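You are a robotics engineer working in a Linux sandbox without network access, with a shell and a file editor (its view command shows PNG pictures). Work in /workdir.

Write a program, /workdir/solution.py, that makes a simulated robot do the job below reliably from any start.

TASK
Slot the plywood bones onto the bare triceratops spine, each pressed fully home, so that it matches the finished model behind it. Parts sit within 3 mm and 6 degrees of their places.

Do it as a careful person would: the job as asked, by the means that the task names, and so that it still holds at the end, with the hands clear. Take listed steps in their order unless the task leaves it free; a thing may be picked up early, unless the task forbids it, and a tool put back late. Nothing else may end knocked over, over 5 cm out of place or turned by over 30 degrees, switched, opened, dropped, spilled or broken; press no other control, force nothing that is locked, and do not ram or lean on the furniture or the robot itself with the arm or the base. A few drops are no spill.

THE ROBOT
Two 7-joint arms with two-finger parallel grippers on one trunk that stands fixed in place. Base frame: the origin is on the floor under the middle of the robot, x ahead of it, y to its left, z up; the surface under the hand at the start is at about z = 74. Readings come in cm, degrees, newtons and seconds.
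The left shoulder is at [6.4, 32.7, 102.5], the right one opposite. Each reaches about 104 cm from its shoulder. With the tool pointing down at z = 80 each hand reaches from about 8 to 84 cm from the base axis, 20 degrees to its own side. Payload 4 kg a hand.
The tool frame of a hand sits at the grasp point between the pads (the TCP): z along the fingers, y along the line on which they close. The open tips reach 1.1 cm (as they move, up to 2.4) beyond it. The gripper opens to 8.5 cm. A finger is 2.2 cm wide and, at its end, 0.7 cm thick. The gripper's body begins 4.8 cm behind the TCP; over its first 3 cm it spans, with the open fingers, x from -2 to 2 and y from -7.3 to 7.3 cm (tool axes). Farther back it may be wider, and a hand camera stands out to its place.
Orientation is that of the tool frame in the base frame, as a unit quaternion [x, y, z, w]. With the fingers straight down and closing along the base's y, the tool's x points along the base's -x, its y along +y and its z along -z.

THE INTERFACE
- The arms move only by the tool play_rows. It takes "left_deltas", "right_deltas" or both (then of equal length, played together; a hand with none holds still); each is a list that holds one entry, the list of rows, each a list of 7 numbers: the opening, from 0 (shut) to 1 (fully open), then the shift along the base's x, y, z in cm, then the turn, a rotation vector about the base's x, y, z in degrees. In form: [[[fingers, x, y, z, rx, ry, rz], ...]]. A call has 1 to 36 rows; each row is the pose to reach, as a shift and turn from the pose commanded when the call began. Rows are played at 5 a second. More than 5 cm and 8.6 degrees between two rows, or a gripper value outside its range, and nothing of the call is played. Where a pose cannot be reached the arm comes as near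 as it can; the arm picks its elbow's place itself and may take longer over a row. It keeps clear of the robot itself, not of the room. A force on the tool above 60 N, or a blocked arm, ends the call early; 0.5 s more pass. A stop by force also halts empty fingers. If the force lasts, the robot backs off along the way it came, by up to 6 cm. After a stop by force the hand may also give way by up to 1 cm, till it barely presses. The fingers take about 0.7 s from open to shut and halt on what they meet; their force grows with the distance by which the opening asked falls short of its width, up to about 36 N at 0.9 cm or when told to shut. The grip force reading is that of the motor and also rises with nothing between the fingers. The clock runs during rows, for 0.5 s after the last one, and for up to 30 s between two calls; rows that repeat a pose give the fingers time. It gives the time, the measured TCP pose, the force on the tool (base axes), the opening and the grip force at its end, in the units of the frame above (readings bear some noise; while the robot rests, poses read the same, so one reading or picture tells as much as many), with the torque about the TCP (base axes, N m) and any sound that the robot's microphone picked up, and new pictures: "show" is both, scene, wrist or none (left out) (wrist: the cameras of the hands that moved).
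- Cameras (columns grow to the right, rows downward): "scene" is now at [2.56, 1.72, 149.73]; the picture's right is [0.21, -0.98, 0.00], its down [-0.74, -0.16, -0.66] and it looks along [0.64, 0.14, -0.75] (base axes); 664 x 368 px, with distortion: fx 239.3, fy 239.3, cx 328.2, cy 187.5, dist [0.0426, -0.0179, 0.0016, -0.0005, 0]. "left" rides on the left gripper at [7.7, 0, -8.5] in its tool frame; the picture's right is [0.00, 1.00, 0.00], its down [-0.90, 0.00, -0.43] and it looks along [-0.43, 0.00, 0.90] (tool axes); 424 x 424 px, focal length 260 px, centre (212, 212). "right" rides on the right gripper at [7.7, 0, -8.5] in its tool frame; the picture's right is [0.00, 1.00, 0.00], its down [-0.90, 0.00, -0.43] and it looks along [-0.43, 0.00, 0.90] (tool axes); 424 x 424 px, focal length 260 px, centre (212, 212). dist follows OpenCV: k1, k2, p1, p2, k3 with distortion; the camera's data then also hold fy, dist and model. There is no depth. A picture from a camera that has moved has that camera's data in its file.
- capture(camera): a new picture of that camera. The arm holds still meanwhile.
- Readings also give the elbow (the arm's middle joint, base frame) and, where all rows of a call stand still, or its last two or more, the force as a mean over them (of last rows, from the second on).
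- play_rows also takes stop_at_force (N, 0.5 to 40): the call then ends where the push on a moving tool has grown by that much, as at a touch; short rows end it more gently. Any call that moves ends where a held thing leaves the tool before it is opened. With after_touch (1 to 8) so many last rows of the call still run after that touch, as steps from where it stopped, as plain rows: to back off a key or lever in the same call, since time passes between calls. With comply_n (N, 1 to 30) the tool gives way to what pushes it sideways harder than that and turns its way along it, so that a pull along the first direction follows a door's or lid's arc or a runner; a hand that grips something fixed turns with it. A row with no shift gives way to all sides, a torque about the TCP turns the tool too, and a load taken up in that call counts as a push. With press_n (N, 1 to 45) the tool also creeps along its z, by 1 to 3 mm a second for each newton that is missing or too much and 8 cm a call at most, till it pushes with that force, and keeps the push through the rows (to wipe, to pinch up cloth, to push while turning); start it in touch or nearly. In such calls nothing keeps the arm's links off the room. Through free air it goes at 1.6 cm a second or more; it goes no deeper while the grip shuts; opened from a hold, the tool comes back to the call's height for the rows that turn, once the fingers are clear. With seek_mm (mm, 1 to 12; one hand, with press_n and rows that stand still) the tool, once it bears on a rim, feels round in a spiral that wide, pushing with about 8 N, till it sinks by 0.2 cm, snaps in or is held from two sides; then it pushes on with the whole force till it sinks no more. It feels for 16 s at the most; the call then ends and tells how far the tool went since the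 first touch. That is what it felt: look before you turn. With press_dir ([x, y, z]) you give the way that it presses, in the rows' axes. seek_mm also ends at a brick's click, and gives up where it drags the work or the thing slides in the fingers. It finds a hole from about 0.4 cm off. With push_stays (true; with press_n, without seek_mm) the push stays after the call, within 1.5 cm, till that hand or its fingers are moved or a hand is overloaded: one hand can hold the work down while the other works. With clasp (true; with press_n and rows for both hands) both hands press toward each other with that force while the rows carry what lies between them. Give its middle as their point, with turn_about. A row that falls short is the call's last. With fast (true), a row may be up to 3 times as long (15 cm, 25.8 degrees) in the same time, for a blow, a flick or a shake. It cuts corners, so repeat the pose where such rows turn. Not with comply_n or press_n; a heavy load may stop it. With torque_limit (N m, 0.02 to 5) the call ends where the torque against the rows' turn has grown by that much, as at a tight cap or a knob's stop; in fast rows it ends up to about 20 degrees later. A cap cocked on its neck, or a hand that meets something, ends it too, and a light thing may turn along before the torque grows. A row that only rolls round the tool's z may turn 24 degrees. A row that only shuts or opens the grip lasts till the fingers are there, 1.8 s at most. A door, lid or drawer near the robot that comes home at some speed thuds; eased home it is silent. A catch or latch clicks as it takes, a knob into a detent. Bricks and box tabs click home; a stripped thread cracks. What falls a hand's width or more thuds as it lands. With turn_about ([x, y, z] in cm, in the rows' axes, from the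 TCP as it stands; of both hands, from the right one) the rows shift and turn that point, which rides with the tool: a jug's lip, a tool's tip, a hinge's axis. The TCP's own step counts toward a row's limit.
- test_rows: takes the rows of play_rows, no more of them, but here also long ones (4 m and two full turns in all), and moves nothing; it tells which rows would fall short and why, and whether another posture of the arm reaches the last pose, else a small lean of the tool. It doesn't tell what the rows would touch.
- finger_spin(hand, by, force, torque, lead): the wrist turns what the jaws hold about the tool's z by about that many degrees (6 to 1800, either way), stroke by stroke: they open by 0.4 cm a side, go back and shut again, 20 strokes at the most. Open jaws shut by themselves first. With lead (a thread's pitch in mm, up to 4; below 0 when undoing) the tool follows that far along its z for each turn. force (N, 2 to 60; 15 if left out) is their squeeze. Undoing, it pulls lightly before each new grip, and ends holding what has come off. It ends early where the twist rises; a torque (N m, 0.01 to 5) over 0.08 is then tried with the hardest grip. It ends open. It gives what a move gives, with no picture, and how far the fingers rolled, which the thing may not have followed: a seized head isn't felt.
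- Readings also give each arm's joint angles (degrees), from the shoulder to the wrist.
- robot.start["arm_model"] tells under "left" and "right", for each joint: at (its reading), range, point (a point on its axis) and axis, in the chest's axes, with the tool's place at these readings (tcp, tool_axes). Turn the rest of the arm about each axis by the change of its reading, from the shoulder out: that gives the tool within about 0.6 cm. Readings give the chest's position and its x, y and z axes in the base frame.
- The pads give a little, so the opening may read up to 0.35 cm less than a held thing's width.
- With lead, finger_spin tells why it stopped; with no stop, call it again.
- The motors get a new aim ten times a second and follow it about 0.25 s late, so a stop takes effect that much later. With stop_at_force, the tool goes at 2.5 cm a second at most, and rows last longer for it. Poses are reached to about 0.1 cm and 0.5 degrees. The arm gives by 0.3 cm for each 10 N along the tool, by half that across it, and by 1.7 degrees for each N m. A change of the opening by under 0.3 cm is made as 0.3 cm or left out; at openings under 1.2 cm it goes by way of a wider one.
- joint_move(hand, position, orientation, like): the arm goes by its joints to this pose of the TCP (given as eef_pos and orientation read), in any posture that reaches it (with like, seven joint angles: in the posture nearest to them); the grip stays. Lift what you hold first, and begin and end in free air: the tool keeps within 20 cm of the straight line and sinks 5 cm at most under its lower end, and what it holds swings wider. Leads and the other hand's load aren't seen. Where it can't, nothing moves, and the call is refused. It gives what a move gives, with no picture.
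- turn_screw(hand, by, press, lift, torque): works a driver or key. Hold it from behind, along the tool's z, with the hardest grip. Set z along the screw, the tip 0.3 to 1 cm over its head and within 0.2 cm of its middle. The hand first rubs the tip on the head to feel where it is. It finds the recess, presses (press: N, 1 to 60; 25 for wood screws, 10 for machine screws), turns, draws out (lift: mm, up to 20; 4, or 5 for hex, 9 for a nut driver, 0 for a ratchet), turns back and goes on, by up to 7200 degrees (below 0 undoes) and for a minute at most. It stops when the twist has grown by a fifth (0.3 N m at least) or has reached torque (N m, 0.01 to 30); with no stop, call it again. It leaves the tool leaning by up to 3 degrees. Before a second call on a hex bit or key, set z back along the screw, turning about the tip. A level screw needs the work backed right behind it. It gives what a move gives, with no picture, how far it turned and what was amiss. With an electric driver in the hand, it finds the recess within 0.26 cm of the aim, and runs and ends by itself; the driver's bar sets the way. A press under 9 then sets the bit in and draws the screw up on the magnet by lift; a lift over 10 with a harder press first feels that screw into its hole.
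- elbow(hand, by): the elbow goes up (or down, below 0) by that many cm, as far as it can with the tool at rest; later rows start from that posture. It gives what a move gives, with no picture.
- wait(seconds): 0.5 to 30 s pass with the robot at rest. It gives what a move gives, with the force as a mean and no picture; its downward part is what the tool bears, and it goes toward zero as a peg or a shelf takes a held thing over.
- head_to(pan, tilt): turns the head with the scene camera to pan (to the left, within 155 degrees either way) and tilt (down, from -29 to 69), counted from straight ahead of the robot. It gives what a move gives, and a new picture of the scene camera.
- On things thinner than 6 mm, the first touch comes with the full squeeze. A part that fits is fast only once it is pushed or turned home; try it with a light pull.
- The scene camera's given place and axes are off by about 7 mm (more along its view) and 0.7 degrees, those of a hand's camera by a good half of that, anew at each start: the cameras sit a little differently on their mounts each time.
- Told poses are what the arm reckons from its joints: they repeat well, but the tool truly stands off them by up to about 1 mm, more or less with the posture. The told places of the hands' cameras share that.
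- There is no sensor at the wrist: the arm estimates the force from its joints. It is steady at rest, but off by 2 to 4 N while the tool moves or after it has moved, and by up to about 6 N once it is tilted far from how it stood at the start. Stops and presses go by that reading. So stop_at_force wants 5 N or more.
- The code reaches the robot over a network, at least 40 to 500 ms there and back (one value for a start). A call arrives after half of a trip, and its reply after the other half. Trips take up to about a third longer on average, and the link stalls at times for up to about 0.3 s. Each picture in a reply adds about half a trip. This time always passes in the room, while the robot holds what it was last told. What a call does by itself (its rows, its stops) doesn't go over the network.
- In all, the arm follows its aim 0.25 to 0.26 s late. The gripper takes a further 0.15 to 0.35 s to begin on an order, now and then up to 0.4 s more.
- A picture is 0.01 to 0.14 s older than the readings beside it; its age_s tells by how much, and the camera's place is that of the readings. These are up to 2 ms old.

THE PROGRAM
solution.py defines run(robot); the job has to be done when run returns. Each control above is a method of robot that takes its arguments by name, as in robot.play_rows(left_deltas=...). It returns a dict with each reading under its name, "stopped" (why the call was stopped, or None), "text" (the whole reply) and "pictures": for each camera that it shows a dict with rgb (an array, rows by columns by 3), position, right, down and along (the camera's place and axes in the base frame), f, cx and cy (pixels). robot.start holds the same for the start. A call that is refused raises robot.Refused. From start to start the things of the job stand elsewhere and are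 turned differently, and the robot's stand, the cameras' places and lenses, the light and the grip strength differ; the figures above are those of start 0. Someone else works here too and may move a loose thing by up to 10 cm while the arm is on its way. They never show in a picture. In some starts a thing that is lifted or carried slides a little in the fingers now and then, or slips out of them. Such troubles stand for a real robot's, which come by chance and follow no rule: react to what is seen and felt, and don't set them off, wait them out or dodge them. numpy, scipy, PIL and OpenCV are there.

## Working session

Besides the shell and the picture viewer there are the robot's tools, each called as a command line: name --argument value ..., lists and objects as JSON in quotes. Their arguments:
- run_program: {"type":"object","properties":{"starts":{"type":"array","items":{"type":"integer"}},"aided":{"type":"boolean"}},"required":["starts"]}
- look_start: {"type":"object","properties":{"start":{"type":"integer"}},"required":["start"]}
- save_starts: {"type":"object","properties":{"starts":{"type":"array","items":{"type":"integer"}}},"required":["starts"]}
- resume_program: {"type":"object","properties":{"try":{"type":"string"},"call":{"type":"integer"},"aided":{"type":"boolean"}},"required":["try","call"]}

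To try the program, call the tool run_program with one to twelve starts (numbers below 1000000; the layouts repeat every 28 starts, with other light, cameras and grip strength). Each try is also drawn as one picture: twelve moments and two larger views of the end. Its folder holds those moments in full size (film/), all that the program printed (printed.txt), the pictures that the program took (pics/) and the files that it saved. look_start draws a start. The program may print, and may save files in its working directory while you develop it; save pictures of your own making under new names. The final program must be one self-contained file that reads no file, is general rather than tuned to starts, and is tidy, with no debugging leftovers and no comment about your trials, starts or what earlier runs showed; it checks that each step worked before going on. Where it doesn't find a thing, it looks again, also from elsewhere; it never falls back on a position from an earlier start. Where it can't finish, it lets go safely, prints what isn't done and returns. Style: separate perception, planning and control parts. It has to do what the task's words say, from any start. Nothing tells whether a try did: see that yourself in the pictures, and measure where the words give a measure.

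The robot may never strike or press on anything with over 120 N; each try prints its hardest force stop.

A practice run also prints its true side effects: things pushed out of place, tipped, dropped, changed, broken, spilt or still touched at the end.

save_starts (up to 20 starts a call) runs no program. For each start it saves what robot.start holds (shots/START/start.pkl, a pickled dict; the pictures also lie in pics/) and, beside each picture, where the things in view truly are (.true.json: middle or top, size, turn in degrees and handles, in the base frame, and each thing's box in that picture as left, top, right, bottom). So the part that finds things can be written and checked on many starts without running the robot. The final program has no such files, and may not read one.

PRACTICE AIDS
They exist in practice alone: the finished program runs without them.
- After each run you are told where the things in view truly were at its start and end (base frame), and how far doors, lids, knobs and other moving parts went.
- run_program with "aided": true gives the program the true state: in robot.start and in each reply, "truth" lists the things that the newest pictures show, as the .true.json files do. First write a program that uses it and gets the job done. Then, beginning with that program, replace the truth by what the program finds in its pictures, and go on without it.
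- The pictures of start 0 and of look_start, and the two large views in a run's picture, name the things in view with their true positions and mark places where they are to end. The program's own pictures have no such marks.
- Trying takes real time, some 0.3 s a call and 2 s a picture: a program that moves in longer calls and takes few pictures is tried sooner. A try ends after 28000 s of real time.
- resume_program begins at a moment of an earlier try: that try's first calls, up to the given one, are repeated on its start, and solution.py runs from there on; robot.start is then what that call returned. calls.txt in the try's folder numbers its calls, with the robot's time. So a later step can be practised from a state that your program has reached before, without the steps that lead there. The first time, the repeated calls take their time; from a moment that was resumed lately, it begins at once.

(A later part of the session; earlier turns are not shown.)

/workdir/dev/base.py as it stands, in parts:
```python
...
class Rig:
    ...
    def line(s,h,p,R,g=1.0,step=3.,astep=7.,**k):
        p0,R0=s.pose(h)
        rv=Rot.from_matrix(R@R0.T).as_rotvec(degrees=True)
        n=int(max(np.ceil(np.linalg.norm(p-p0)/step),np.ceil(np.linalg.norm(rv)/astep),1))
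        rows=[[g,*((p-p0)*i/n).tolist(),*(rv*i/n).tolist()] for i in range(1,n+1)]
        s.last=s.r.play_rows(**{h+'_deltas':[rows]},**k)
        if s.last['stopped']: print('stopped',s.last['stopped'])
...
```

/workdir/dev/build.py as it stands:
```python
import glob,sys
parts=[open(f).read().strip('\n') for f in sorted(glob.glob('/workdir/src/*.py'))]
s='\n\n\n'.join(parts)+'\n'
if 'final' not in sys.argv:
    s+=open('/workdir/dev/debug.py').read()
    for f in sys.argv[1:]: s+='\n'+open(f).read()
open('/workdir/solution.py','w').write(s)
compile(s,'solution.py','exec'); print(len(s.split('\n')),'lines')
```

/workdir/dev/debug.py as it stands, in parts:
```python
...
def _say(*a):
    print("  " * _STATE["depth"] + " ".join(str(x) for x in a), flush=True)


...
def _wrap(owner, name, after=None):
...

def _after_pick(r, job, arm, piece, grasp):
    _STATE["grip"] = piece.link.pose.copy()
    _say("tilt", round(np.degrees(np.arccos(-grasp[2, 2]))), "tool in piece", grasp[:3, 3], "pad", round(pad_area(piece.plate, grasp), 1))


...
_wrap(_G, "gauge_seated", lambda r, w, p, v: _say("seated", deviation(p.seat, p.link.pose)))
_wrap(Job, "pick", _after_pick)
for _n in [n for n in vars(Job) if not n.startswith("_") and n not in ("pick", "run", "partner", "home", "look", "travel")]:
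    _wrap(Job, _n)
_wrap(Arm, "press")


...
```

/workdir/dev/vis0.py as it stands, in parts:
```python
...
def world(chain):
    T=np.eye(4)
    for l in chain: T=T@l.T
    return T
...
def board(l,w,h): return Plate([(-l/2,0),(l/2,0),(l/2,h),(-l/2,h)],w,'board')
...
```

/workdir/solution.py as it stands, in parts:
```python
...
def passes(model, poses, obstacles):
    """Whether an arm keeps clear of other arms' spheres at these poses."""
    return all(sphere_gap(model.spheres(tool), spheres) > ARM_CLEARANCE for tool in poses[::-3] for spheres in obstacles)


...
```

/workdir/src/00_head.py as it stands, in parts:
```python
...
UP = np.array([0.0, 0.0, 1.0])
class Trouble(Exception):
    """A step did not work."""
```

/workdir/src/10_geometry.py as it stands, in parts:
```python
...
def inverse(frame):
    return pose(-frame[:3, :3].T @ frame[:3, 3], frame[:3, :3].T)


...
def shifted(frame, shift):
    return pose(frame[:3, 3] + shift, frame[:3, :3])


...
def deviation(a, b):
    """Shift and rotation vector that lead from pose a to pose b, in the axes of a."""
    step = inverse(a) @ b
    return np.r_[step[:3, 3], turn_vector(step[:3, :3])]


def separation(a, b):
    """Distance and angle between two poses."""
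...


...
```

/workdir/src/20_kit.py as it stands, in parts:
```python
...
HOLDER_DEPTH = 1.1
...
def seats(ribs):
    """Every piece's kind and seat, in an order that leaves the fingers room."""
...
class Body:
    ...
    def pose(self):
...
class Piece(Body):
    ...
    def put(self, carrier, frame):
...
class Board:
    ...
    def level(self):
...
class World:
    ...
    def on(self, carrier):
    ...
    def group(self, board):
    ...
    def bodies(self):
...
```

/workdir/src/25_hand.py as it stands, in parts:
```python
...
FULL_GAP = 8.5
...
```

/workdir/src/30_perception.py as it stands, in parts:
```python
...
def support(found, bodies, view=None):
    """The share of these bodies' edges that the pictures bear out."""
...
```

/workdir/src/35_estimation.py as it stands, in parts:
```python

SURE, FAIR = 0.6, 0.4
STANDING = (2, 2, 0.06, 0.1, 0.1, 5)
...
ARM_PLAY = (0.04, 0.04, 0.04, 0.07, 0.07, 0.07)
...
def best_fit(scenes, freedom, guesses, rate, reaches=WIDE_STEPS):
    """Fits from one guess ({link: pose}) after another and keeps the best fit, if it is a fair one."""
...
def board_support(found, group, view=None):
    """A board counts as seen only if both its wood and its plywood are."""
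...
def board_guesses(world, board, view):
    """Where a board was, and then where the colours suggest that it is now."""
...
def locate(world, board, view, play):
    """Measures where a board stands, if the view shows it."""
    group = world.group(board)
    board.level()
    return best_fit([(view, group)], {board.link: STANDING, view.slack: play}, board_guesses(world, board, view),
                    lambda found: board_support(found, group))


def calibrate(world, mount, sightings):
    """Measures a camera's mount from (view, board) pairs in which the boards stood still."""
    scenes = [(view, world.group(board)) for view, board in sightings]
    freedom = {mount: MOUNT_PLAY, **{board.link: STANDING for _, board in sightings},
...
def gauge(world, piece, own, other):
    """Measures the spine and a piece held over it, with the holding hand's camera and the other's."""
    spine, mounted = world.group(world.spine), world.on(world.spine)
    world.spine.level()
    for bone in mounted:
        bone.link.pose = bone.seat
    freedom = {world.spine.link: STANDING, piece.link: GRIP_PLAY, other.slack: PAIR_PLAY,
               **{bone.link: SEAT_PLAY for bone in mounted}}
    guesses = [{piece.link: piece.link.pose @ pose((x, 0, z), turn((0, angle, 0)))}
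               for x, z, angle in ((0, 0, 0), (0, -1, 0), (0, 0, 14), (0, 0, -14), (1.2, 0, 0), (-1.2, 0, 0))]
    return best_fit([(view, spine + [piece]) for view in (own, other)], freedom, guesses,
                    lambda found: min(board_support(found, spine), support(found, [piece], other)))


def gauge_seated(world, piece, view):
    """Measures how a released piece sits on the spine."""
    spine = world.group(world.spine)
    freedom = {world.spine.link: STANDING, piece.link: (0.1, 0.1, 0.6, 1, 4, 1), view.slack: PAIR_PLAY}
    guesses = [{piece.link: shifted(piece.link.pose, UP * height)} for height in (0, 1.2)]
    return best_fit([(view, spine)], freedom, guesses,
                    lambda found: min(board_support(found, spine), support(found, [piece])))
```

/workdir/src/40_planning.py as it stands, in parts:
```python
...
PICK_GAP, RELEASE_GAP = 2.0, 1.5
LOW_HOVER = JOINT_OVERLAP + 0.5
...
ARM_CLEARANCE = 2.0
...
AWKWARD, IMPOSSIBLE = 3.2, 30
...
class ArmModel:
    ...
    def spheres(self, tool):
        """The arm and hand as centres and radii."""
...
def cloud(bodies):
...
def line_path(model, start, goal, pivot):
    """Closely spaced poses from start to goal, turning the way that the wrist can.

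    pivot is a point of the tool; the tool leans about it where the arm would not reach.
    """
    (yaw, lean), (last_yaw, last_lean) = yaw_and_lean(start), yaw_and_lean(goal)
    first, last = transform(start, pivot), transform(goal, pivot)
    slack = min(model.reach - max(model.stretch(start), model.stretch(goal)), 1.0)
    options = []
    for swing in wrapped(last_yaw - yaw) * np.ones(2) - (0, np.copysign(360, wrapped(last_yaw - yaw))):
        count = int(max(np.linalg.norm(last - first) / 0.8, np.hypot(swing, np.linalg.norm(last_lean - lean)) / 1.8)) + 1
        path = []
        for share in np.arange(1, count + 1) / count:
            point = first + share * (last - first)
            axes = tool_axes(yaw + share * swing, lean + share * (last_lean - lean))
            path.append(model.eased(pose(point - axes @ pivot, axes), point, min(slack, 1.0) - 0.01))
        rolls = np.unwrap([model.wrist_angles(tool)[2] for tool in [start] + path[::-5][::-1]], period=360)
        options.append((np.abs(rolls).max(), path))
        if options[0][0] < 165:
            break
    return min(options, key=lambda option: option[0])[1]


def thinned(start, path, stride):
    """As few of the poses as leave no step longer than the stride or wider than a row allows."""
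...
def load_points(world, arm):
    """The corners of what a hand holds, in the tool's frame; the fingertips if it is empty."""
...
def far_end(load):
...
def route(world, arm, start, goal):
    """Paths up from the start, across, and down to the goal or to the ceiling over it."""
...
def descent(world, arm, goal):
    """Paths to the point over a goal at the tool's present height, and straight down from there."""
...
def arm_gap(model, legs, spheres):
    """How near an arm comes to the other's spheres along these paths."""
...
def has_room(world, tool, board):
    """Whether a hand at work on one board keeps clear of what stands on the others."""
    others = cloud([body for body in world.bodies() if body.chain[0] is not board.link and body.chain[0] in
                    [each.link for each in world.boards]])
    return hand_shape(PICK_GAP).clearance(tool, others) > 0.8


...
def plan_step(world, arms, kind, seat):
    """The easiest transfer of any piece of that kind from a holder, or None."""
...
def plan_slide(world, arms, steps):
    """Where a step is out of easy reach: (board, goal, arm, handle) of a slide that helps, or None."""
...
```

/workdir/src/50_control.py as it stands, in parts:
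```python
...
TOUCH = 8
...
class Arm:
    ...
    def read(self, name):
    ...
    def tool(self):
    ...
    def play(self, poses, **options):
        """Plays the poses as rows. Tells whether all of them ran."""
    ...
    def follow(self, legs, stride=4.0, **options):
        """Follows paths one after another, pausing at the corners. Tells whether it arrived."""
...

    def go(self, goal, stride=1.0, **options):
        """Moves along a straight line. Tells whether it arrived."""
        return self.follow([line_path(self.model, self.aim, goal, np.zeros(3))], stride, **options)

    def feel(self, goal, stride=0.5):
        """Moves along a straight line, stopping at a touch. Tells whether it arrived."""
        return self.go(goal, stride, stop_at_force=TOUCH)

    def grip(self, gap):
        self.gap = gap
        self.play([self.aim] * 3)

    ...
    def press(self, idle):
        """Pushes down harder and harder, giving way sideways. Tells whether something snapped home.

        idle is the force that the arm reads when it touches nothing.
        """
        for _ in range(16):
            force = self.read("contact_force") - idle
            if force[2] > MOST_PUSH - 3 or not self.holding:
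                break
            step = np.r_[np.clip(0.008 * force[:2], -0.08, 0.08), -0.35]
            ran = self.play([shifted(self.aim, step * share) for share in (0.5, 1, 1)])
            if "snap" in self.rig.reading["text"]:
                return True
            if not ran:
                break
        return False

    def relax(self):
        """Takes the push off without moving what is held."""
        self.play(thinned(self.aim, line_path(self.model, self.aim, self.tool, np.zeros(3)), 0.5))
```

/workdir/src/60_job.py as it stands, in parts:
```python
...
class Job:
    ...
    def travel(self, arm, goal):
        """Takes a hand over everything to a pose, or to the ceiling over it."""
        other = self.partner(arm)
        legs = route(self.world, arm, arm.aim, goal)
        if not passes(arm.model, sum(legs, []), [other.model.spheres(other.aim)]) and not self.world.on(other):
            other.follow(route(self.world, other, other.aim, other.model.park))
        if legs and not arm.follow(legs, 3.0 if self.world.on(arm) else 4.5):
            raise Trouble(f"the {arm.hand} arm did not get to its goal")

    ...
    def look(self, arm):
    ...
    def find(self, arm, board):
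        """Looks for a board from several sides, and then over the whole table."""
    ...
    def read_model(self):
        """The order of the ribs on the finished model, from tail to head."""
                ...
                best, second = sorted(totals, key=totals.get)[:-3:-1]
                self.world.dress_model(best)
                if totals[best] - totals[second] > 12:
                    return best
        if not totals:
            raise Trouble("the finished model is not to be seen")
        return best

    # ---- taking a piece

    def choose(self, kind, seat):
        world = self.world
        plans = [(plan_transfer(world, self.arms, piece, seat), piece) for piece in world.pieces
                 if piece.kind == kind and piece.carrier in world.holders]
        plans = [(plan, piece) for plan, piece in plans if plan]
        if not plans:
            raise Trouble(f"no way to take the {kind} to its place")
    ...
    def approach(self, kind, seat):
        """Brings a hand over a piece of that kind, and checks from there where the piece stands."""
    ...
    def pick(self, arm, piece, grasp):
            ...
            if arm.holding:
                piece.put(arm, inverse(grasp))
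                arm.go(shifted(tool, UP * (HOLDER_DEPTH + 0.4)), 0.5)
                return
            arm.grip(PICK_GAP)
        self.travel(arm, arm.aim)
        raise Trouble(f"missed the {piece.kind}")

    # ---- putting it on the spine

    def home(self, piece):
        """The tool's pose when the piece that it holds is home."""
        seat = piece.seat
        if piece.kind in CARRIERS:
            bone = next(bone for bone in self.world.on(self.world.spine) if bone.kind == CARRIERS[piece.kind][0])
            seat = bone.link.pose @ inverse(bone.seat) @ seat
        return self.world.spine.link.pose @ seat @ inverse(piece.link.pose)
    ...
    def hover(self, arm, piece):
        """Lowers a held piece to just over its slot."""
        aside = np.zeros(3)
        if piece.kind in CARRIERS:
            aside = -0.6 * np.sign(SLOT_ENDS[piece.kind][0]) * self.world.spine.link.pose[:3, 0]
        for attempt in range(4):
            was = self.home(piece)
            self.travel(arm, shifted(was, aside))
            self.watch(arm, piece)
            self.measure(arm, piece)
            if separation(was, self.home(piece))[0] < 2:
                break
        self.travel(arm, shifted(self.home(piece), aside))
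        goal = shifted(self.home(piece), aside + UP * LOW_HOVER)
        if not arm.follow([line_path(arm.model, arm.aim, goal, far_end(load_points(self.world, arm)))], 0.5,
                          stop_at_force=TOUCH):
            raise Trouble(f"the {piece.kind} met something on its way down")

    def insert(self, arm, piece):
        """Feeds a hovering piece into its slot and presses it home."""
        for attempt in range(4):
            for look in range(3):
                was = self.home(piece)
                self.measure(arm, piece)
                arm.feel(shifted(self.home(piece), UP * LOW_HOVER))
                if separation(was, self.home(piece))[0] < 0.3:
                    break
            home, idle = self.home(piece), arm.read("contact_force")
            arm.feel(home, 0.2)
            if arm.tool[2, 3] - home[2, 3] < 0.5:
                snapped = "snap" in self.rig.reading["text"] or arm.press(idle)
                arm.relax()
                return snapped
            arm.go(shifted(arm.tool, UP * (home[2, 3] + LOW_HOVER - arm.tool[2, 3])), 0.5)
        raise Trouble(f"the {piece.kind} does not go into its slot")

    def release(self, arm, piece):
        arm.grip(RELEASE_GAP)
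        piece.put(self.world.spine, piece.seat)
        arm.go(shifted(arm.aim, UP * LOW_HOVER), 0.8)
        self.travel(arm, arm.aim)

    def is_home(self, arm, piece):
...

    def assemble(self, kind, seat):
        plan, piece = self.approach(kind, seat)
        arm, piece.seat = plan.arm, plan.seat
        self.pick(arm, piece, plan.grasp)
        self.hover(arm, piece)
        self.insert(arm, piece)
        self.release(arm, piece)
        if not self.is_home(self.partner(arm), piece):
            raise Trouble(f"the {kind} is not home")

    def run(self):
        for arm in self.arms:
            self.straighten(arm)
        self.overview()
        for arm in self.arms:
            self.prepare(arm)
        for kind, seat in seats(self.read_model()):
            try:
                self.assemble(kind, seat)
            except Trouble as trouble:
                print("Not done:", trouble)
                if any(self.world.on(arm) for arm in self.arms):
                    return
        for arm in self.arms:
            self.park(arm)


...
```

```bash
cd /workdir && python3 - <<'E'
p='/workdir/src/40_planning.py'; s=open(p).read()
s=s.replace('''    others = cloud([body for body in world.bodies() if body.chain[0] is not board.link and body.chain[0] in
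                    [each.link for each in world.boards]])
''','''    others = cloud([body for each in world.boards if each is not board for body in world.group(each)])
''')
open(p,'w').write(s)

p='/workdir/src/35_estimation.py'; s=open(p).read()
s=s.replace("SURE, FAIR = 0.6, 0.4","SURE, FAIR = 0.5, 0.38")
s=s.replace("support(found, [piece], other)))","1.2 * support(found, [piece])))")
s=s.replace("min(board_support(found, spine), support(found, [piece])))","min(board_support(found, spine), 1.2 * support(found, [piece])))")
s=s.replace('''    board.level()
    return best_fit([(view, group)], {board.link: STANDING, view.slack: play}, board_guesses(world, board, view),
                    lambda found: board_support(found, group))
''','''    board.level()
    was = board.link.pose
    seen = best_fit([(view, group)], {board.link: STANDING, view.slack: play}, board_guesses(world, board, view),
                    lambda found: board_support(found, group))
    if seen and (board.origin is None or separation(was, board.link.pose)[0] > 2):
        board.origin = board.link.pose
    return seen
''')
open(p,'w').write(s)

p='/workdir/src/50_control.py'; s=open(p).read()
s=s.replace('''    def go(self, goal, stride=1.0, **options):
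        """Moves along a straight line. Tells whether it arrived."""
        return self.follow([line_path(self.model, self.aim, goal, np.zeros(3))], stride, **options)

    def feel(self, goal, stride=0.5):
        """Moves along a straight line, stopping at a touch. Tells whether it arrived."""
        return self.go(goal, stride, stop_at_force=TOUCH)
''','''    def line(self, goal):
        return [line_path(self.model, self.aim, goal, np.zeros(3))]

    def feel(self, legs, force=TOUCH):
        """Follows paths slowly, stopping at a touch. Tells whether it arrived."""
        return self.follow(legs, 0.8, stop_at_force=force)
''')
s=s.replace("self.play([self.aim] * 3)","self.play([self.aim] * 2)")
s=s.replace("np.r_[np.clip(0.008 * force[:2], -0.08, 0.08), -0.35]","np.r_[np.clip(0.012 * force[:2], -0.1, 0.1), -0.5]")
s=s.replace("for share in (0.5, 1, 1)]","for share in (0.5, 1)]")
s=s.replace("for _ in range(16):","for _ in range(10):")
s=s.replace("self.play(thinned(self.aim, line_path(self.model, self.aim, self.tool, np.zeros(3)), 0.5))","self.play(self.line(self.tool)[0])")
open(p,'w').write(s)

p='/workdir/src/60_job.py'; s=open(p).read()
s=s.replace('''        if not passes(arm.model, sum(legs, []), [other.model.spheres(other.aim)]) and not self.world.on(other):
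''','''        if arm_gap(arm.model, legs, other.model.spheres(other.aim)) < ARM_CLEARANCE and not self.world.on(other):
''')
a=s.index("    # ---- taking a piece"); b=s.index("    # ---- putting it on the spine")
s=s[:a]+'''    # ---- taking hold

    def sight(self, arm, board, tool):
        """Looks at a board from over a pose of the tool. Tells whether it still stands where it was."""
        was, arm.gap = board.link.pose, FULL_GAP
        self.travel(arm, shifted(tool, UP * 12))
        if not locate(self.world, board, self.look(arm), ARM_PLAY):
            self.find(arm, board)
        distance, angle = separation(was, board.link.pose)
        return distance < 1 and angle < 4

    def pinch(self, arm, tool):
        """Comes down from above and shuts the fingers there. Tells whether they hold plywood."""
        arm.grip(PICK_GAP)
        if arm.feel(descent(self.world, arm, tool)):
            arm.grip(0)
            if arm.holding:
                return True
            arm.grip(PICK_GAP)
        self.withdraw(arm)
        return False

    def withdraw(self, arm):
        """Rises straight, and then on to the ceiling."""
        clear = shifted(arm.aim, UP * LOW_HOVER)
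        arm.follow(arm.line(clear) + route(self.world, arm, clear, clear), 2.0)

    def slide(self, board, goal, arm, handle):
        """Slides a board along the table, by something that stands on it."""
        if self.sight(arm, board, board.link.pose @ handle) and self.pinch(arm, board.link.pose @ handle):
            arm.feel(arm.line(shifted(goal @ handle, UP * 0.1)), 25)
            arm.relax()
            arm.grip(PICK_GAP)
            board.link.pose, origin = arm.tool @ inverse(handle), board.origin
            self.withdraw(arm)
            self.sight(arm, board, arm.aim @ pose((0, 0, 9)))
            board.origin = origin

    def make_room(self, steps):
        """Slides boards a little nearer where the steps ahead are out of easy reach."""
        for attempt in range(3):
            slide = plan_slide(self.world, self.arms, steps)
            if slide is None:
                return
            self.slide(*slide)

    def take(self, steps):
        """Takes the piece for the first of the steps from its holder."""
        kind, seat = steps[0]
        for attempt in range(6):
            plan = plan_step(self.world, self.arms, kind, seat)
            if plan is None or plan.cost > 2 * AWKWARD:
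                self.make_room(steps)
                plan = plan_step(self.world, self.arms, kind, seat)
            if plan is None:
                raise Trouble(f"the {kind} is out of reach")
            arm, piece = plan.arm, plan.piece
            if self.sight(arm, piece.carrier, piece.pose @ plan.grasp) and self.pinch(arm, piece.pose @ plan.grasp):
                piece.put(arm, inverse(plan.grasp))
                piece.seat = plan.seat
                arm.follow(arm.line(shifted(arm.aim, UP * (HOLDER_DEPTH + 0.4))), 0.8)
                return arm, piece
        raise Trouble(f"the {kind} could not be taken")

'''+s[b:]
s=s.replace('''        self.travel(arm, shifted(self.home(piece), aside))
        goal = shifted(self.home(piece), aside + UP * LOW_HOVER)
        if not arm.follow([line_path(arm.model, arm.aim, goal, far_end(load_points(self.world, arm)))], 0.5,
                          stop_at_force=TOUCH):
''','''        if not arm.feel(descent(self.world, arm, shifted(self.home(piece), aside + UP * LOW_HOVER))):
''')
s=s.replace('''                arm.feel(shifted(self.home(piece), UP * LOW_HOVER))
                if separation(was, self.home(piece))[0] < 0.3:
                    break
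            home, idle = self.home(piece), arm.read("contact_force")
            arm.feel(home, 0.2)
''','''                if separation(was, self.home(piece))[0] < 0.35:
                    break
                arm.feel(arm.line(shifted(self.home(piece), UP * LOW_HOVER)))
            home, idle = self.home(piece), arm.read("contact_force")
            arm.follow(descent(self.world, arm, home), 0.3, stop_at_force=TOUCH)
''')
s=s.replace('''            arm.go(shifted(arm.tool, UP * (home[2, 3] + LOW_HOVER - arm.tool[2, 3])), 0.5)
''','''            arm.follow(arm.line(shifted(arm.tool, UP * (home[2, 3] + LOW_HOVER - arm.tool[2, 3]))), 0.8)
''')
s=s.replace('''        arm.go(shifted(arm.aim, UP * LOW_HOVER), 0.8)
        self.travel(arm, arm.aim)
''','''        self.withdraw(arm)
''')
s=s.replace('''    def assemble(self, kind, seat):
        plan, piece = self.approach(kind, seat)
        arm, piece.seat = plan.arm, plan.seat
        self.pick(arm, piece, plan.grasp)
''','''    def assemble(self, steps):
        arm, piece = self.take(steps)
''')
s=s.replace('raise Trouble(f"the {kind} is not home")','raise Trouble(f"the {piece.kind} is not home")')
s=s.replace('''        for kind, seat in seats(self.read_model()):
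            try:
                self.assemble(kind, seat)
''','''        steps = seats(self.read_model())
        self.make_room(steps)
        for index in range(len(steps)):
            try:
                self.assemble(steps[index:])
''')
open(p,'w').write(s)

p='/workdir/src/40_planning.py'; s=open(p).read()
s=s.replace("np.linalg.norm(last - first) / 0.8, np.hypot","np.linalg.norm(last - first) / spacing, np.hypot")
s=s.replace('''    options = []
    for swing in''','''    spacing, options = np.clip(np.linalg.norm(last - first) / 12, 0.25, 0.74), []
    for swing in''')
open(p,'w').write(s)

p='/workdir/dev/debug.py'; s=open(p).read()
s=s.replace('''def _after_pick(r, job, arm, piece, grasp):
''','''def _after_pick(r, job, steps):
    arm, piece = r
    grasp = inverse(piece.link.pose)
    _say("took", piece.kind, arm.hand)
''')
s=s.replace('_wrap(Job, "pick", _after_pick)','_wrap(Job, "take", _after_pick)').replace('("pick", "run",','("take", "measure", "run",')
s=s.replace('''_wrap(Arm, "press")''','''_wrap(Arm, "press")
_wrap(_G, "plan_slide", lambda r, *a: r and _say(r[0].name, r[1][:3, 3] - r[0].link.pose[:3, 3], deviation(r[0].link.pose, r[1])[5], r[2].hand, r[3][:3, 3]))''')
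open(p,'w').write(s)
E
python3 dev/build.py
```

```text
1783 lines
```

run_program --starts '[0,14,19,24]' --aided true

```text
start 0: the program ran to its end; ended at 39 s after 12 calls; force stops 0; side effects: none; picture: runs/009_start0/film.png
truly, at the start (base frame, cm): dinosaur spine middle [68.0, 10.4, 80.8], turned -164.0 degrees; middle rib middle [66.2, 39.8, 78.1], turned 160.0 degrees; long rib middle [70.5, 38.9, 78.9], turned 160.0 degrees; short rib middle [62.0, 41.3, 77.4], turned 160.0 degrees; brown hip bone middle [67.2, 30.0, 77.3], turned 160.0 degrees; green hind leg middle [64.5, -10.8, 79.6], turned -94.0 degrees; green hind leg middle [64.0, -18.8, 79.6], turned -94.0 degrees; yellow shoulder bone middle [63.1, 31.5, 77.3], turned 160.0 degrees; blue foreleg middle [59.6, -10.4, 79.3], turned -94.0 degrees; blue foreleg middle [59.0, -18.4, 79.3], turned -94.0 degrees; orange frill middle [58.8, 32.5, 77.7], turned 160.0 degrees; leg holder middle [61.8, -14.6, 74.9], turned -94.0 degrees; bone holder middle [64.5, 35.2, 74.9], turned -110.0 degrees
truly, at the end (base frame, cm): dinosaur spine middle [68.0, 10.4, 80.8], turned -164.0 degrees; middle rib middle [66.2, 39.8, 78.1], turned 160.0 degrees; long rib middle [70.5, 38.9, 78.9], turned 160.0 degrees; short rib middle [62.0, 41.3, 77.4], turned 160.0 degrees; brown hip bone middle [67.2, 30.0, 77.3], turned 160.0 degrees; green hind leg middle [64.5, -10.8, 79.6], turned -94.0 degrees; green hind leg middle [64.0, -18.8, 79.6], turned -94.0 degrees; yellow shoulder bone middle [63.1, 31.5, 77.3], turned 160.0 degrees; blue foreleg middle [59.6, -10.4, 79.3], turned -94.0 degrees; blue foreleg middle [59.0, -18.4, 79.3], turned -94.0 degrees; orange frill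 middle [58.8, 32.5, 77.7], turned 160.0 degrees
 bone holder  
      fit [0.72] slack [-0.03 -0.23  0.57  0.22  0.16  0.08]
      bone holder [64.7  35.66 74.01] -110.5 ERR [0.2  0.46] -0.5
      = True cpu 0.6
  > visit  left bone holder 
    #6 t27 l 23r [66.04 30.68 95.65] F [-0.7 -0.5 -1. ] gap 8.51 [-10, 47, -29, 56, 21, 81, 61] 
    #7 capture {'camera': 'left'}
    > locate  bone holder  
      fit [0.68] slack [-0.02 -0.26  0.63  0.28  0.09  0.05]
      bone holder [64.48 34.75 74.02] -110.3 ERR [-0.02 -0.45] -0.3
      = True cpu 0.7
  > visit  left spine 
  > find  left spine
    > visit  left spine  
    > visit  left spine  
    > park  left
      #8 t33 l 17r [ 35.32  52.14 104.93] F [ 0.1  1.  -0.9] gap 8.51 [-37, 6, -4, 99, 0, 74, 0] 
    > park  right
      #9 t34 r 3r [ 35.35 -52.02 104.98] F [-1.4  0.9 -0.4] gap 8.51 [-27, 6, 7, 99, -1, 75, 1] 
    > overview 
      #10 head_to {'pan': 0, 'tilt': 50}
      > survey  
        bone holder [64.48 34.75 74.02] -110.3
        leg holder [ 60. -16.  74.] -90.0
        spine [ 74.59 -61.59  74.  ] -45.0 ERR [  6.59 -71.99] 119.0
        finished model [105.24   3.52  83.  ] -115.0
    > visit  left spine  
    > visit  left spine  
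    > park  left
    > park  right
    > overview 
      #11 head_to {'pan': 0, 'tilt': 50}
      > survey  
        bone holder [64.48 34.75 74.02] -110.3
        leg holder [ 60. -16.  74.] -90.0
        spine [ 74.59 -61.59  74.  ] -45.0 ERR [  6.59 -71.99] 119.0
        finished model [105.24   3.52  83.  ] -115.0
    > visit  left spine  
    > visit  left spine  
    > park  left
    > park  right
    > overview 
      #12 head_to {'pan': 0, 'tilt': 50}
      > survey  
        bone holder [64.48 34.75 74.02] -110.3
        leg holder [ 60. -16.  74.] -90.0
        spine [ 74.59 -61.59  74.  ] -45.0 ERR [  6.59 -71.99] 119.0
        finished model [105.24   3.52  83.  ] -115.0
    TROUBLE the spine is not to be seen
  TROUBLE the spine is not to be seen
Traceback (most recent call last):
  File "solution.py", line 1776, in run
    job.run()
    ~~~~~~~^^
  File "solution.py", line 1623, in run
    self.prepare(arm)
    ~~~~~~~~~~~~^^^^^
  File "solution.py", line 1673, in g
    r = f(*a, **k)
  File "solution.py", line 1447, in prepare
    self.find(arm, board)
    ~~~~~~~~~^^^^^^^^^^^^
  File "solution.py", line 1673, in g
    r = f(*a, **k)
  File "solution.py", line 1433, in find
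    raise Trouble(f"the {board.name} is not to be seen")
<run_path>.Trouble: the spine is not to be seen

CPU 6 calls 12 t 38.9

start 14: the program ran to its end; ended at 473 s after 169 calls; force stops 0; side effects: none; picture: runs/009_start14/film.png
truly, at the start (base frame, cm): dinosaur spine middle [71.1, -2.4, 80.8], turned -66.0 degrees; middle rib middle [68.1, 35.8, 78.1], turned 165.0 degrees; long rib middle [72.5, 35.3, 78.9], turned 165.0 degrees; short rib middle [63.8, 36.9, 77.4], turned 165.0 degrees; brown hip bone middle [70.1, 26.1, 77.3], turned 165.0 degrees; green hind leg middle [60.2, -29.2, 79.6], turned -102.0 degrees; green hind leg middle [58.5, -37.0, 79.6], turned -102.0 degrees; yellow shoulder bone middle [65.8, 27.2, 77.3], turned 165.0 degrees; blue foreleg middle [55.3, -28.1, 79.3], turned -102.0 degrees; blue foreleg middle [53.6, -36.0, 79.3], turned -102.0 degrees; orange frill middle [61.4, 27.9, 77.7], turned 165.0 degrees; leg holder middle [56.9, -32.6, 74.9], turned -102.0 degrees; bone holder middle [66.8, 31.1, 74.9], turned -105.0 degrees
truly, at the end (base frame, cm): dinosaur spine middle [67.1, -2.2, 80.8], turned -86.0 degrees; middle rib middle [68.0, 35.8, 78.1], turned 165.0 degrees; long rib middle [72.5, 35.3, 78.9], turned 165.0 degrees; short rib middle [63.8, 36.9, 77.4], turned 165.0 degrees; brown hip bone middle [66.6, 4.1, 86.1], turned 94.0 degrees; green hind leg middle [70.1, 5.2, 81.8], turned -86.0 degrees; green hind leg middle [63.1, 4.7, 81.8], turned -86.0 degrees; yellow shoulder bone middle [67.4, -7.1, 85.6], turned 94.0 degrees; blue foreleg middle [71.0, -7.8, 81.4], turned -86.0 degrees; blue foreleg middle [51.3, -12.3, 74.3], turned -121.0 degrees; orange frill middle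 [61.4, 27.9, 77.7], turned 165.0 degrees; leg holder middle [54.8, -29.1, 74.9], turned -84.0 degrees
.9] gap 0.59 [14, 65, -17, 35, 12, 80, 70] 
    > press right 
      #155 t440 r 2r [71.11 -8.75 84.99] F [-2.4 -3.8  9.5] gap 0.59 [14, 65, -18, 35, 12, 80, 71] 
      #156 t440 r 2r [71.08 -8.75 84.87] F [-4.4 -4.7 15.4] gap 0.59 [14, 65, -18, 35, 11, 79, 71]  heard: snap
      = True cpu 0.0
    #157 t442 r 4r [71.08 -8.75 84.88] F [ 0.2 -2.4  4. ] gap 0.59 [14, 65, -18, 35, 11, 79, 71] 
    = True cpu 1.9
  > release  right foreleg
    #158 t443 r 2r [71.07 -8.75 84.86] F [-0.6 -2.5  2.5] gap 1.49 [14, 65, -18, 35, 11, 79, 71] 
    > withdraw  right
      #159 t446 r 9r [71.08 -8.71 94.08] F [-0.4 -1.6 -1.1] gap 1.49 [16, 64, -17, 21, 11, 94, 72] 
  > is_home  left foreleg
    #160 capture {'camera': 'left'}
    > gauge_seated  foreleg 
      fit [0.6] slack [-0.   -0.01  0.    0.05 -0.01  0.01]
      seated [-0.    0.   -0.07  0.04  0.12  0.01]
      = True cpu 1.0
    =  cpu 1.0
  = None cpu 6.0
> assemble  
  > take  
    > sight  right leg holder [ 53.  -34.3  82.7]
      #161 t450 r 10r [ 53.   -34.44  94.78] F [ 1.6 -2.8  0.9] gap 8.51 [-15, 29, -20, 90, 10, 64, 89] 
      #162 capture {'camera': 'right'}
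      > locate  leg holder  
        fit [0.73] slack [-0.    0.   -0.01 -0.    0.01  0.  ]
        leg holder [ 54.92 -29.06  73.97] -83.8 ERR [0.02 0.04] 0.2
        = True cpu 0.4
      =  cpu 0.4
    > pinch  right [ 53.  -34.4  82.7]
      #163 t452 r 2r [ 53.   -34.42  94.77] F [ 1.1 -4.4  0.5] gap 2.01 [-15, 28, -20, 90, 10, 63, 89] 
      #164 t458 r 21r [ 52.99 -34.46  82.72] F [-1.2 -1.4  0.1] gap 2.01 [-13, 38, -17, 99, 15, 45, 85] 
      #165 t460 r 2r [ 52.99 -34.46  82.73] F [-1.2 -1.3  0.2] gap 0.59 [-13, 38, -17, 99, 15, 45, 85] 
      = True cpu 0.0
    #166 t462 r 5r [ 53.01 -34.44  84.23] F [ 1.  -1.7 -0.7] gap 0.59 [-14, 37, -18, 98, 14, 47, 86] 
    took foreleg right
    tilt 0 tool in piece [1.06 0.   8.01] pad 4.1
  > hover  right foreleg
    #167 t466 l 21r [ 43.3   31.51 101.62] F [-0.2 -0.7  1.6] gap 8.51 [-2, 1, -5, 114, 1, 50, 45] 
    #168 t470 l 14r [ 35.34  51.93 104.98] F [-0.8  0.7  0.9] gap 8.51 [-20, 6, 15, 100, -2, 75, 2] 
    #169 t473 r 19r [ 60.62 -17.56  99.54] F [-0.2 -3.1  1.2] gap 0.0 [6, 40, -20, 61, 13, 82, 70] STOP stopped in row 14 (right hand): the held thing left the tool; the commanded pose is now the measured one heard: thud
    TROUBLE the right arm did not get to its goal
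  TROUBLE the right arm did not get to its goal
Not done: the right arm did not get to its goal
CPU 101 calls 169 t 473.3

start 19: the program ran to its end; ended at 161 s after 56 calls; force stops 0; side effects: none; picture: runs/009_start19/film.png
truly, at the start (base frame, cm): dinosaur spine middle [68.0, -2.4, 80.8], turned -128.0 degrees; middle rib middle [69.8, 36.4, 78.1], turned 162.0 degrees; long rib middle [74.2, 35.7, 78.9], turned 162.0 degrees; short rib middle [65.6, 37.7, 77.4], turned 162.0 degrees; brown hip bone middle [71.3, 26.7, 77.3], turned 162.0 degrees; green hind leg middle [59.4, -26.7, 79.6], turned -91.0 degrees; green hind leg middle [59.3, -34.7, 79.6], turned -91.0 degrees; yellow shoulder bone middle [67.1, 28.0, 77.3], turned 162.0 degrees; blue foreleg middle [54.4, -26.6, 79.3], turned -91.0 degrees; blue foreleg middle [54.3, -34.6, 79.3], turned -91.0 degrees; orange frill middle [62.8, 28.9, 77.7], turned 162.0 degrees; bone holder middle [68.4, 31.8, 74.9], turned -108.0 degrees; leg holder middle [56.8, -30.6, 74.9], turned -91.0 degrees
truly, at the end (base frame, cm): dinosaur spine middle [68.0, -2.4, 80.8], turned -128.0 degrees; middle rib middle [69.8, 36.4, 78.1], turned 162.0 degrees; long rib middle [74.2, 35.7, 78.9], turned 162.0 degrees; short rib middle [65.6, 37.8, 77.4], turned 162.0 degrees; brown hip bone middle [71.9, 2.6, 86.1], turned 52.0 degrees; green hind leg middle [59.4, -26.7, 79.6], turned -91.0 degrees; green hind leg middle [59.3, -34.7, 79.6], turned -91.0 degrees; yellow shoulder bone middle [69.3, 27.3, 76.1], turned 142.0 degrees; blue foreleg middle [54.4, -26.6, 79.3], turned -91.0 degrees; blue foreleg middle [54.3, -34.6, 79.3], turned -91.0 degrees; orange frill middle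 [62.7, 28.9, 77.7], turned 162.0 degrees; bone holder middle [68.3, 31.8, 74.9], turned -108.0 degrees; leg holder middle [56.8, -30.6, 74.9], turned -91.0 degrees
8, -8, 40, 5, 72, 12] 
    > press left 
      #41 t129 l 2r [71.64  2.73 90.01] F [-0.6  3.5  6.5] gap 0.6 [21, 58, -8, 40, 5, 72, 12] 
      #42 t130 l 2r [71.64  2.73 90.01] F [-2.7  4.5 12.6] gap 0.6 [21, 58, -8, 40, 5, 71, 12] 
      #43 t131 l 2r [71.62  2.75 90.  ] F [-2.1  4.3 17.4] gap 0.6 [21, 58, -8, 41, 5, 70, 12] 
      #44 t132 l 2r [71.64  2.74 89.87] F [-3.7  4.6 21.1] gap 0.6 [21, 58, -8, 42, 5, 69, 12]  heard: snap
      = True cpu 0.0
    #45 t134 l 8r [71.63  2.74 89.87] F [1.9 2.1 1.1] gap 0.6 [21, 57, -8, 42, 4, 69, 12] 
    = True cpu 1.2
  > release  left hip bone
    #46 t136 l 2r [71.63  2.75 89.86] F [0.7 1.8 0.8] gap 1.48 [21, 57, -8, 42, 4, 69, 12] 
    > withdraw  left
      #47 t138 l 6r [71.66  2.73 94.13] F [ 0.   0.4 -0.1] gap 1.48 [21, 56, -8, 37, 4, 76, 12] 
  > is_home  right hip bone
    #48 capture {'camera': 'right'}
    > gauge_seated  hip bone 
      fit [0.67] slack [ 0.   -0.02  0.01  0.01 -0.04 -0.07]
      seated [-0.01  0.   -0.02 -0.    0.03  0.02]
      = True cpu 0.6
    =  cpu 0.7
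  = None cpu 3.9
> assemble  
  > take  
    > sight  left bone holder [67.1 27.8 80.9]
      #49 t143 l 18r [67.02 27.75 93.88] F [-0.2  0.1  0.5] gap 8.52 [18, 46, 18, 60, -3, 74, -77] 
      #50 capture {'camera': 'left'}
      > locate  bone holder  
        fit [0.7] slack [ 0.    0.   -0.   -0.01  0.    0.  ]
        bone holder [68.35 31.93 73.99] -108.0 ERR [0.05 0.13] -0.0
        = True cpu 0.5
      =  cpu 0.6
    > pinch  left [67.  27.8 80.9]
      #51 t145 l 2r [67.03 27.75 93.88] F [-0.3  0.   0.4] gap 2.04 [18, 46, 18, 60, -3, 74, -77] 
      #52 t152 l 22r [66.97 27.77 80.89] F [0.1 0.1 0.8] gap 2.04 [18, 53, 17, 69, -4, 57, -78] 
      #53 t153 l 2r [66.96 27.77 80.9 ] F [ 0.5 -0.9 -0.5] gap 0.6 [18, 53, 17, 70, -4, 57, -77] 
      = True cpu 0.0
    #54 t155 l 5r [66.96 27.73 82.41] F [-0.8  0.6 -1.8] gap 0.6 [18, 52, 17, 69, -4, 58, -77] 
    took shoulder bone left
    tilt 10 tool in piece [ 0.3  -0.    6.23] pad 2.1
  > hover  left shoulder bone
    #55 t159 r 17r [ 35.39 -52.17 104.97] F [ 0.5 -1.1  1.1] gap 8.52 [-17, 6, 19, 99, -2, 75, 3] 
    #56 t161 l 25r [66.95 27.82 96.49] F [-0.8  1.2  0.6] gap 0.0 [18, 44, 18, 57, -3, 78, -76] STOP stopped in row 5 (left hand): the held thing left the tool; the commanded pose is now the measured one
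    TROUBLE the left arm did not get to its goal
  TROUBLE the left arm did not get to its goal
Not done: the left arm did not get to its goal
CPU 27 calls 56 t 160.9

start 24: the program ran to its end; ended at 584 s after 232 calls; force stops 0; side effects: none; picture: runs/009_start24/film.png
truly, at the start (base frame, cm): dinosaur spine middle [61.1, -3.7, 80.8], turned 143.0 degrees; middle rib middle [52.5, 28.3, 78.1], turned -147.0 degrees; long rib middle [55.8, 31.3, 78.9], turned -147.0 degrees; short rib middle [48.8, 25.9, 77.4], turned -147.0 degrees; brown hip bone middle [61.0, 23.2, 77.3], turned -147.0 degrees; green hind leg middle [59.1, -29.2, 79.6], turned -114.0 degrees; green hind leg middle [55.9, -36.4, 79.6], turned -114.0 degrees; yellow shoulder bone middle [57.3, 20.9, 77.3], turned -147.0 degrees; blue foreleg middle [54.6, -27.1, 79.3], turned -114.0 degrees; blue foreleg middle [51.3, -34.4, 79.3], turned -114.0 degrees; orange frill middle [53.8, 18.1, 77.7], turned -147.0 degrees; bone holder middle [55.1, 24.3, 74.9], turned -57.0 degrees; leg holder middle [55.2, -31.7, 74.9], turned -114.0 degrees
truly, at the end (base frame, cm): dinosaur spine middle [57.6, -1.5, 80.8], turned 143.0 degrees; middle rib middle [60.5, -3.6, 85.4], turned 143.0 degrees; long rib middle [58.2, -1.9, 84.6], turned 143.0 degrees; short rib middle [56.0, -0.3, 85.8], turned 143.0 degrees; brown hip bone middle [62.7, -5.3, 86.1], turned 143.0 degrees; green hind leg middle [65.5, -3.0, 81.8], turned 144.0 degrees; green hind leg middle [61.3, -8.6, 81.8], turned 143.0 degrees; yellow shoulder bone middle [53.8, 1.4, 85.6], turned 143.0 degrees; blue foreleg middle [55.1, 4.8, 81.4], turned 143.0 degrees; blue foreleg middle [50.9, -0.8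, 81.4], turned 143.0 degrees; orange frill middle [51.4, 16.8, 75.5], turned 32.0 degrees; bone holder middle [55.1, 24.3, 74.9], turned -58.0 degrees; leg holder middle [55.5, -31.8, 74.9], turned -114.0 degrees; finished model middle [100.4, 0.1, 90.6], turned -116.0 degrees
 [57.55 -1.45 74.02] 143.1 ERR [-0.05  0.05] 0.1
      grip [-0.07  0.   -0.06 -0.    0.08 -0.01] mounted [-0.1  0.   0.1] [-0.  -0.   0.1]
      piece off seat [-0.03  0.03  2.78 -0.    0.46 -0.27]
      = True cpu 2.2
    #219 t558 l 16r [55.91 -0.27 89.76] F [ 0.6 -1.7  1.2] gap 0.6 [20, 50, -30, 63, 23, 73, 79] 
    > press left 
      #220 t559 l 2r [55.92 -0.28 89.74] F [-1.3  0.1  8.7] gap 0.6 [20, 50, -30, 63, 23, 73, 79] 
      #221 t560 l 2r [55.94 -0.25 89.64] F [-3.2  1.6 15.3] gap 0.6 [20, 50, -30, 63, 23, 72, 79]  heard: snap
      = True cpu 0.0
    #222 t562 l 4r [55.95 -0.25 89.64] F [ 0.3 -1.5  0.6] gap 0.6 [20, 50, -30, 63, 23, 73, 79] 
    = True cpu 2.2
  > release  left short rib
    #223 t563 l 2r [55.94 -0.25 89.63] F [ 0.3 -1.7 -0.1] gap 1.47 [20, 50, -30, 63, 23, 73, 79] 
    > withdraw  left
      #224 t565 l 6r [55.99 -0.3  94.05] F [ 0.3 -2.5 -0.6] gap 1.47 [21, 48, -30, 58, 22, 79, 80] 
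  > is_home  right short rib
    #225 capture {'camera': 'right'}
    > gauge_seated  short rib 
      fit [0.51] slack [-0.06  0.07 -0.05 -0.01 -0.02 -0.01]
      seated [-0.    0.   -0.03 -0.01 -0.2   0.  ]
      = True cpu 0.9
    =  cpu 0.9
  = None cpu 6.0
> assemble  
  > take  
    > sight  left bone holder [53.8 18.  80.6]
      #226 t569 l 12r [53.85 18.07 94.03] F [ 1.5 -1.7 -2.1] gap 8.49 [7, 32, -16, 84, 9, 65, 33] 
      #227 capture {'camera': 'left'}
      > locate  bone holder  
        fit [0.76] slack [-0.  0. -0. -0. -0. -0.]
        bone holder [55.09 24.18 74.  ] -57.5 ERR [-0.01 -0.12] 0.5
        = True cpu 0.4
      =  cpu 0.4
    > pinch  left [53.8 18.  80.6]
      #228 t572 l 2r [53.83 18.08 94.  ] F [ 1.5 -1.8 -2.3] gap 2.01 [7, 32, -16, 84, 9, 65, 33] 
      #229 t579 l 22r [53.78 18.09 80.69] F [-0.9 -1.5 -0.4] gap 2.01 [9, 43, -13, 93, 12, 45, 31] 
      #230 t581 l 2r [53.79 18.09 80.71] F [-0.5 -1.3 -0.4] gap 0.6 [9, 42, -13, 93, 12, 45, 30] 
      = True cpu 0.0
    #231 t582 l 5r [53.79 18.02 82.17] F [-1.1 -0.7 -1.9] gap 0.6 [9, 41, -13, 93, 12, 47, 31] 
    took frill left
    tilt 0 tool in piece [0.   0.   5.92] pad 4.8
  > hover  left frill
    #232 t584 l 19r [53.74 18.09 95.06] F [ 0.  -0.3 -1. ] gap 0.0 [7, 31, -16, 84, 9, 66, 33] STOP stopped in row 5 (left hand): the held thing left the tool; the commanded pose is now the measured one
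    TROUBLE the left arm did not get to its goal
  TROUBLE the left arm did not get to its goal
Not done: the left arm did not get to its goal
CPU 71 calls 232 t 584.0
```

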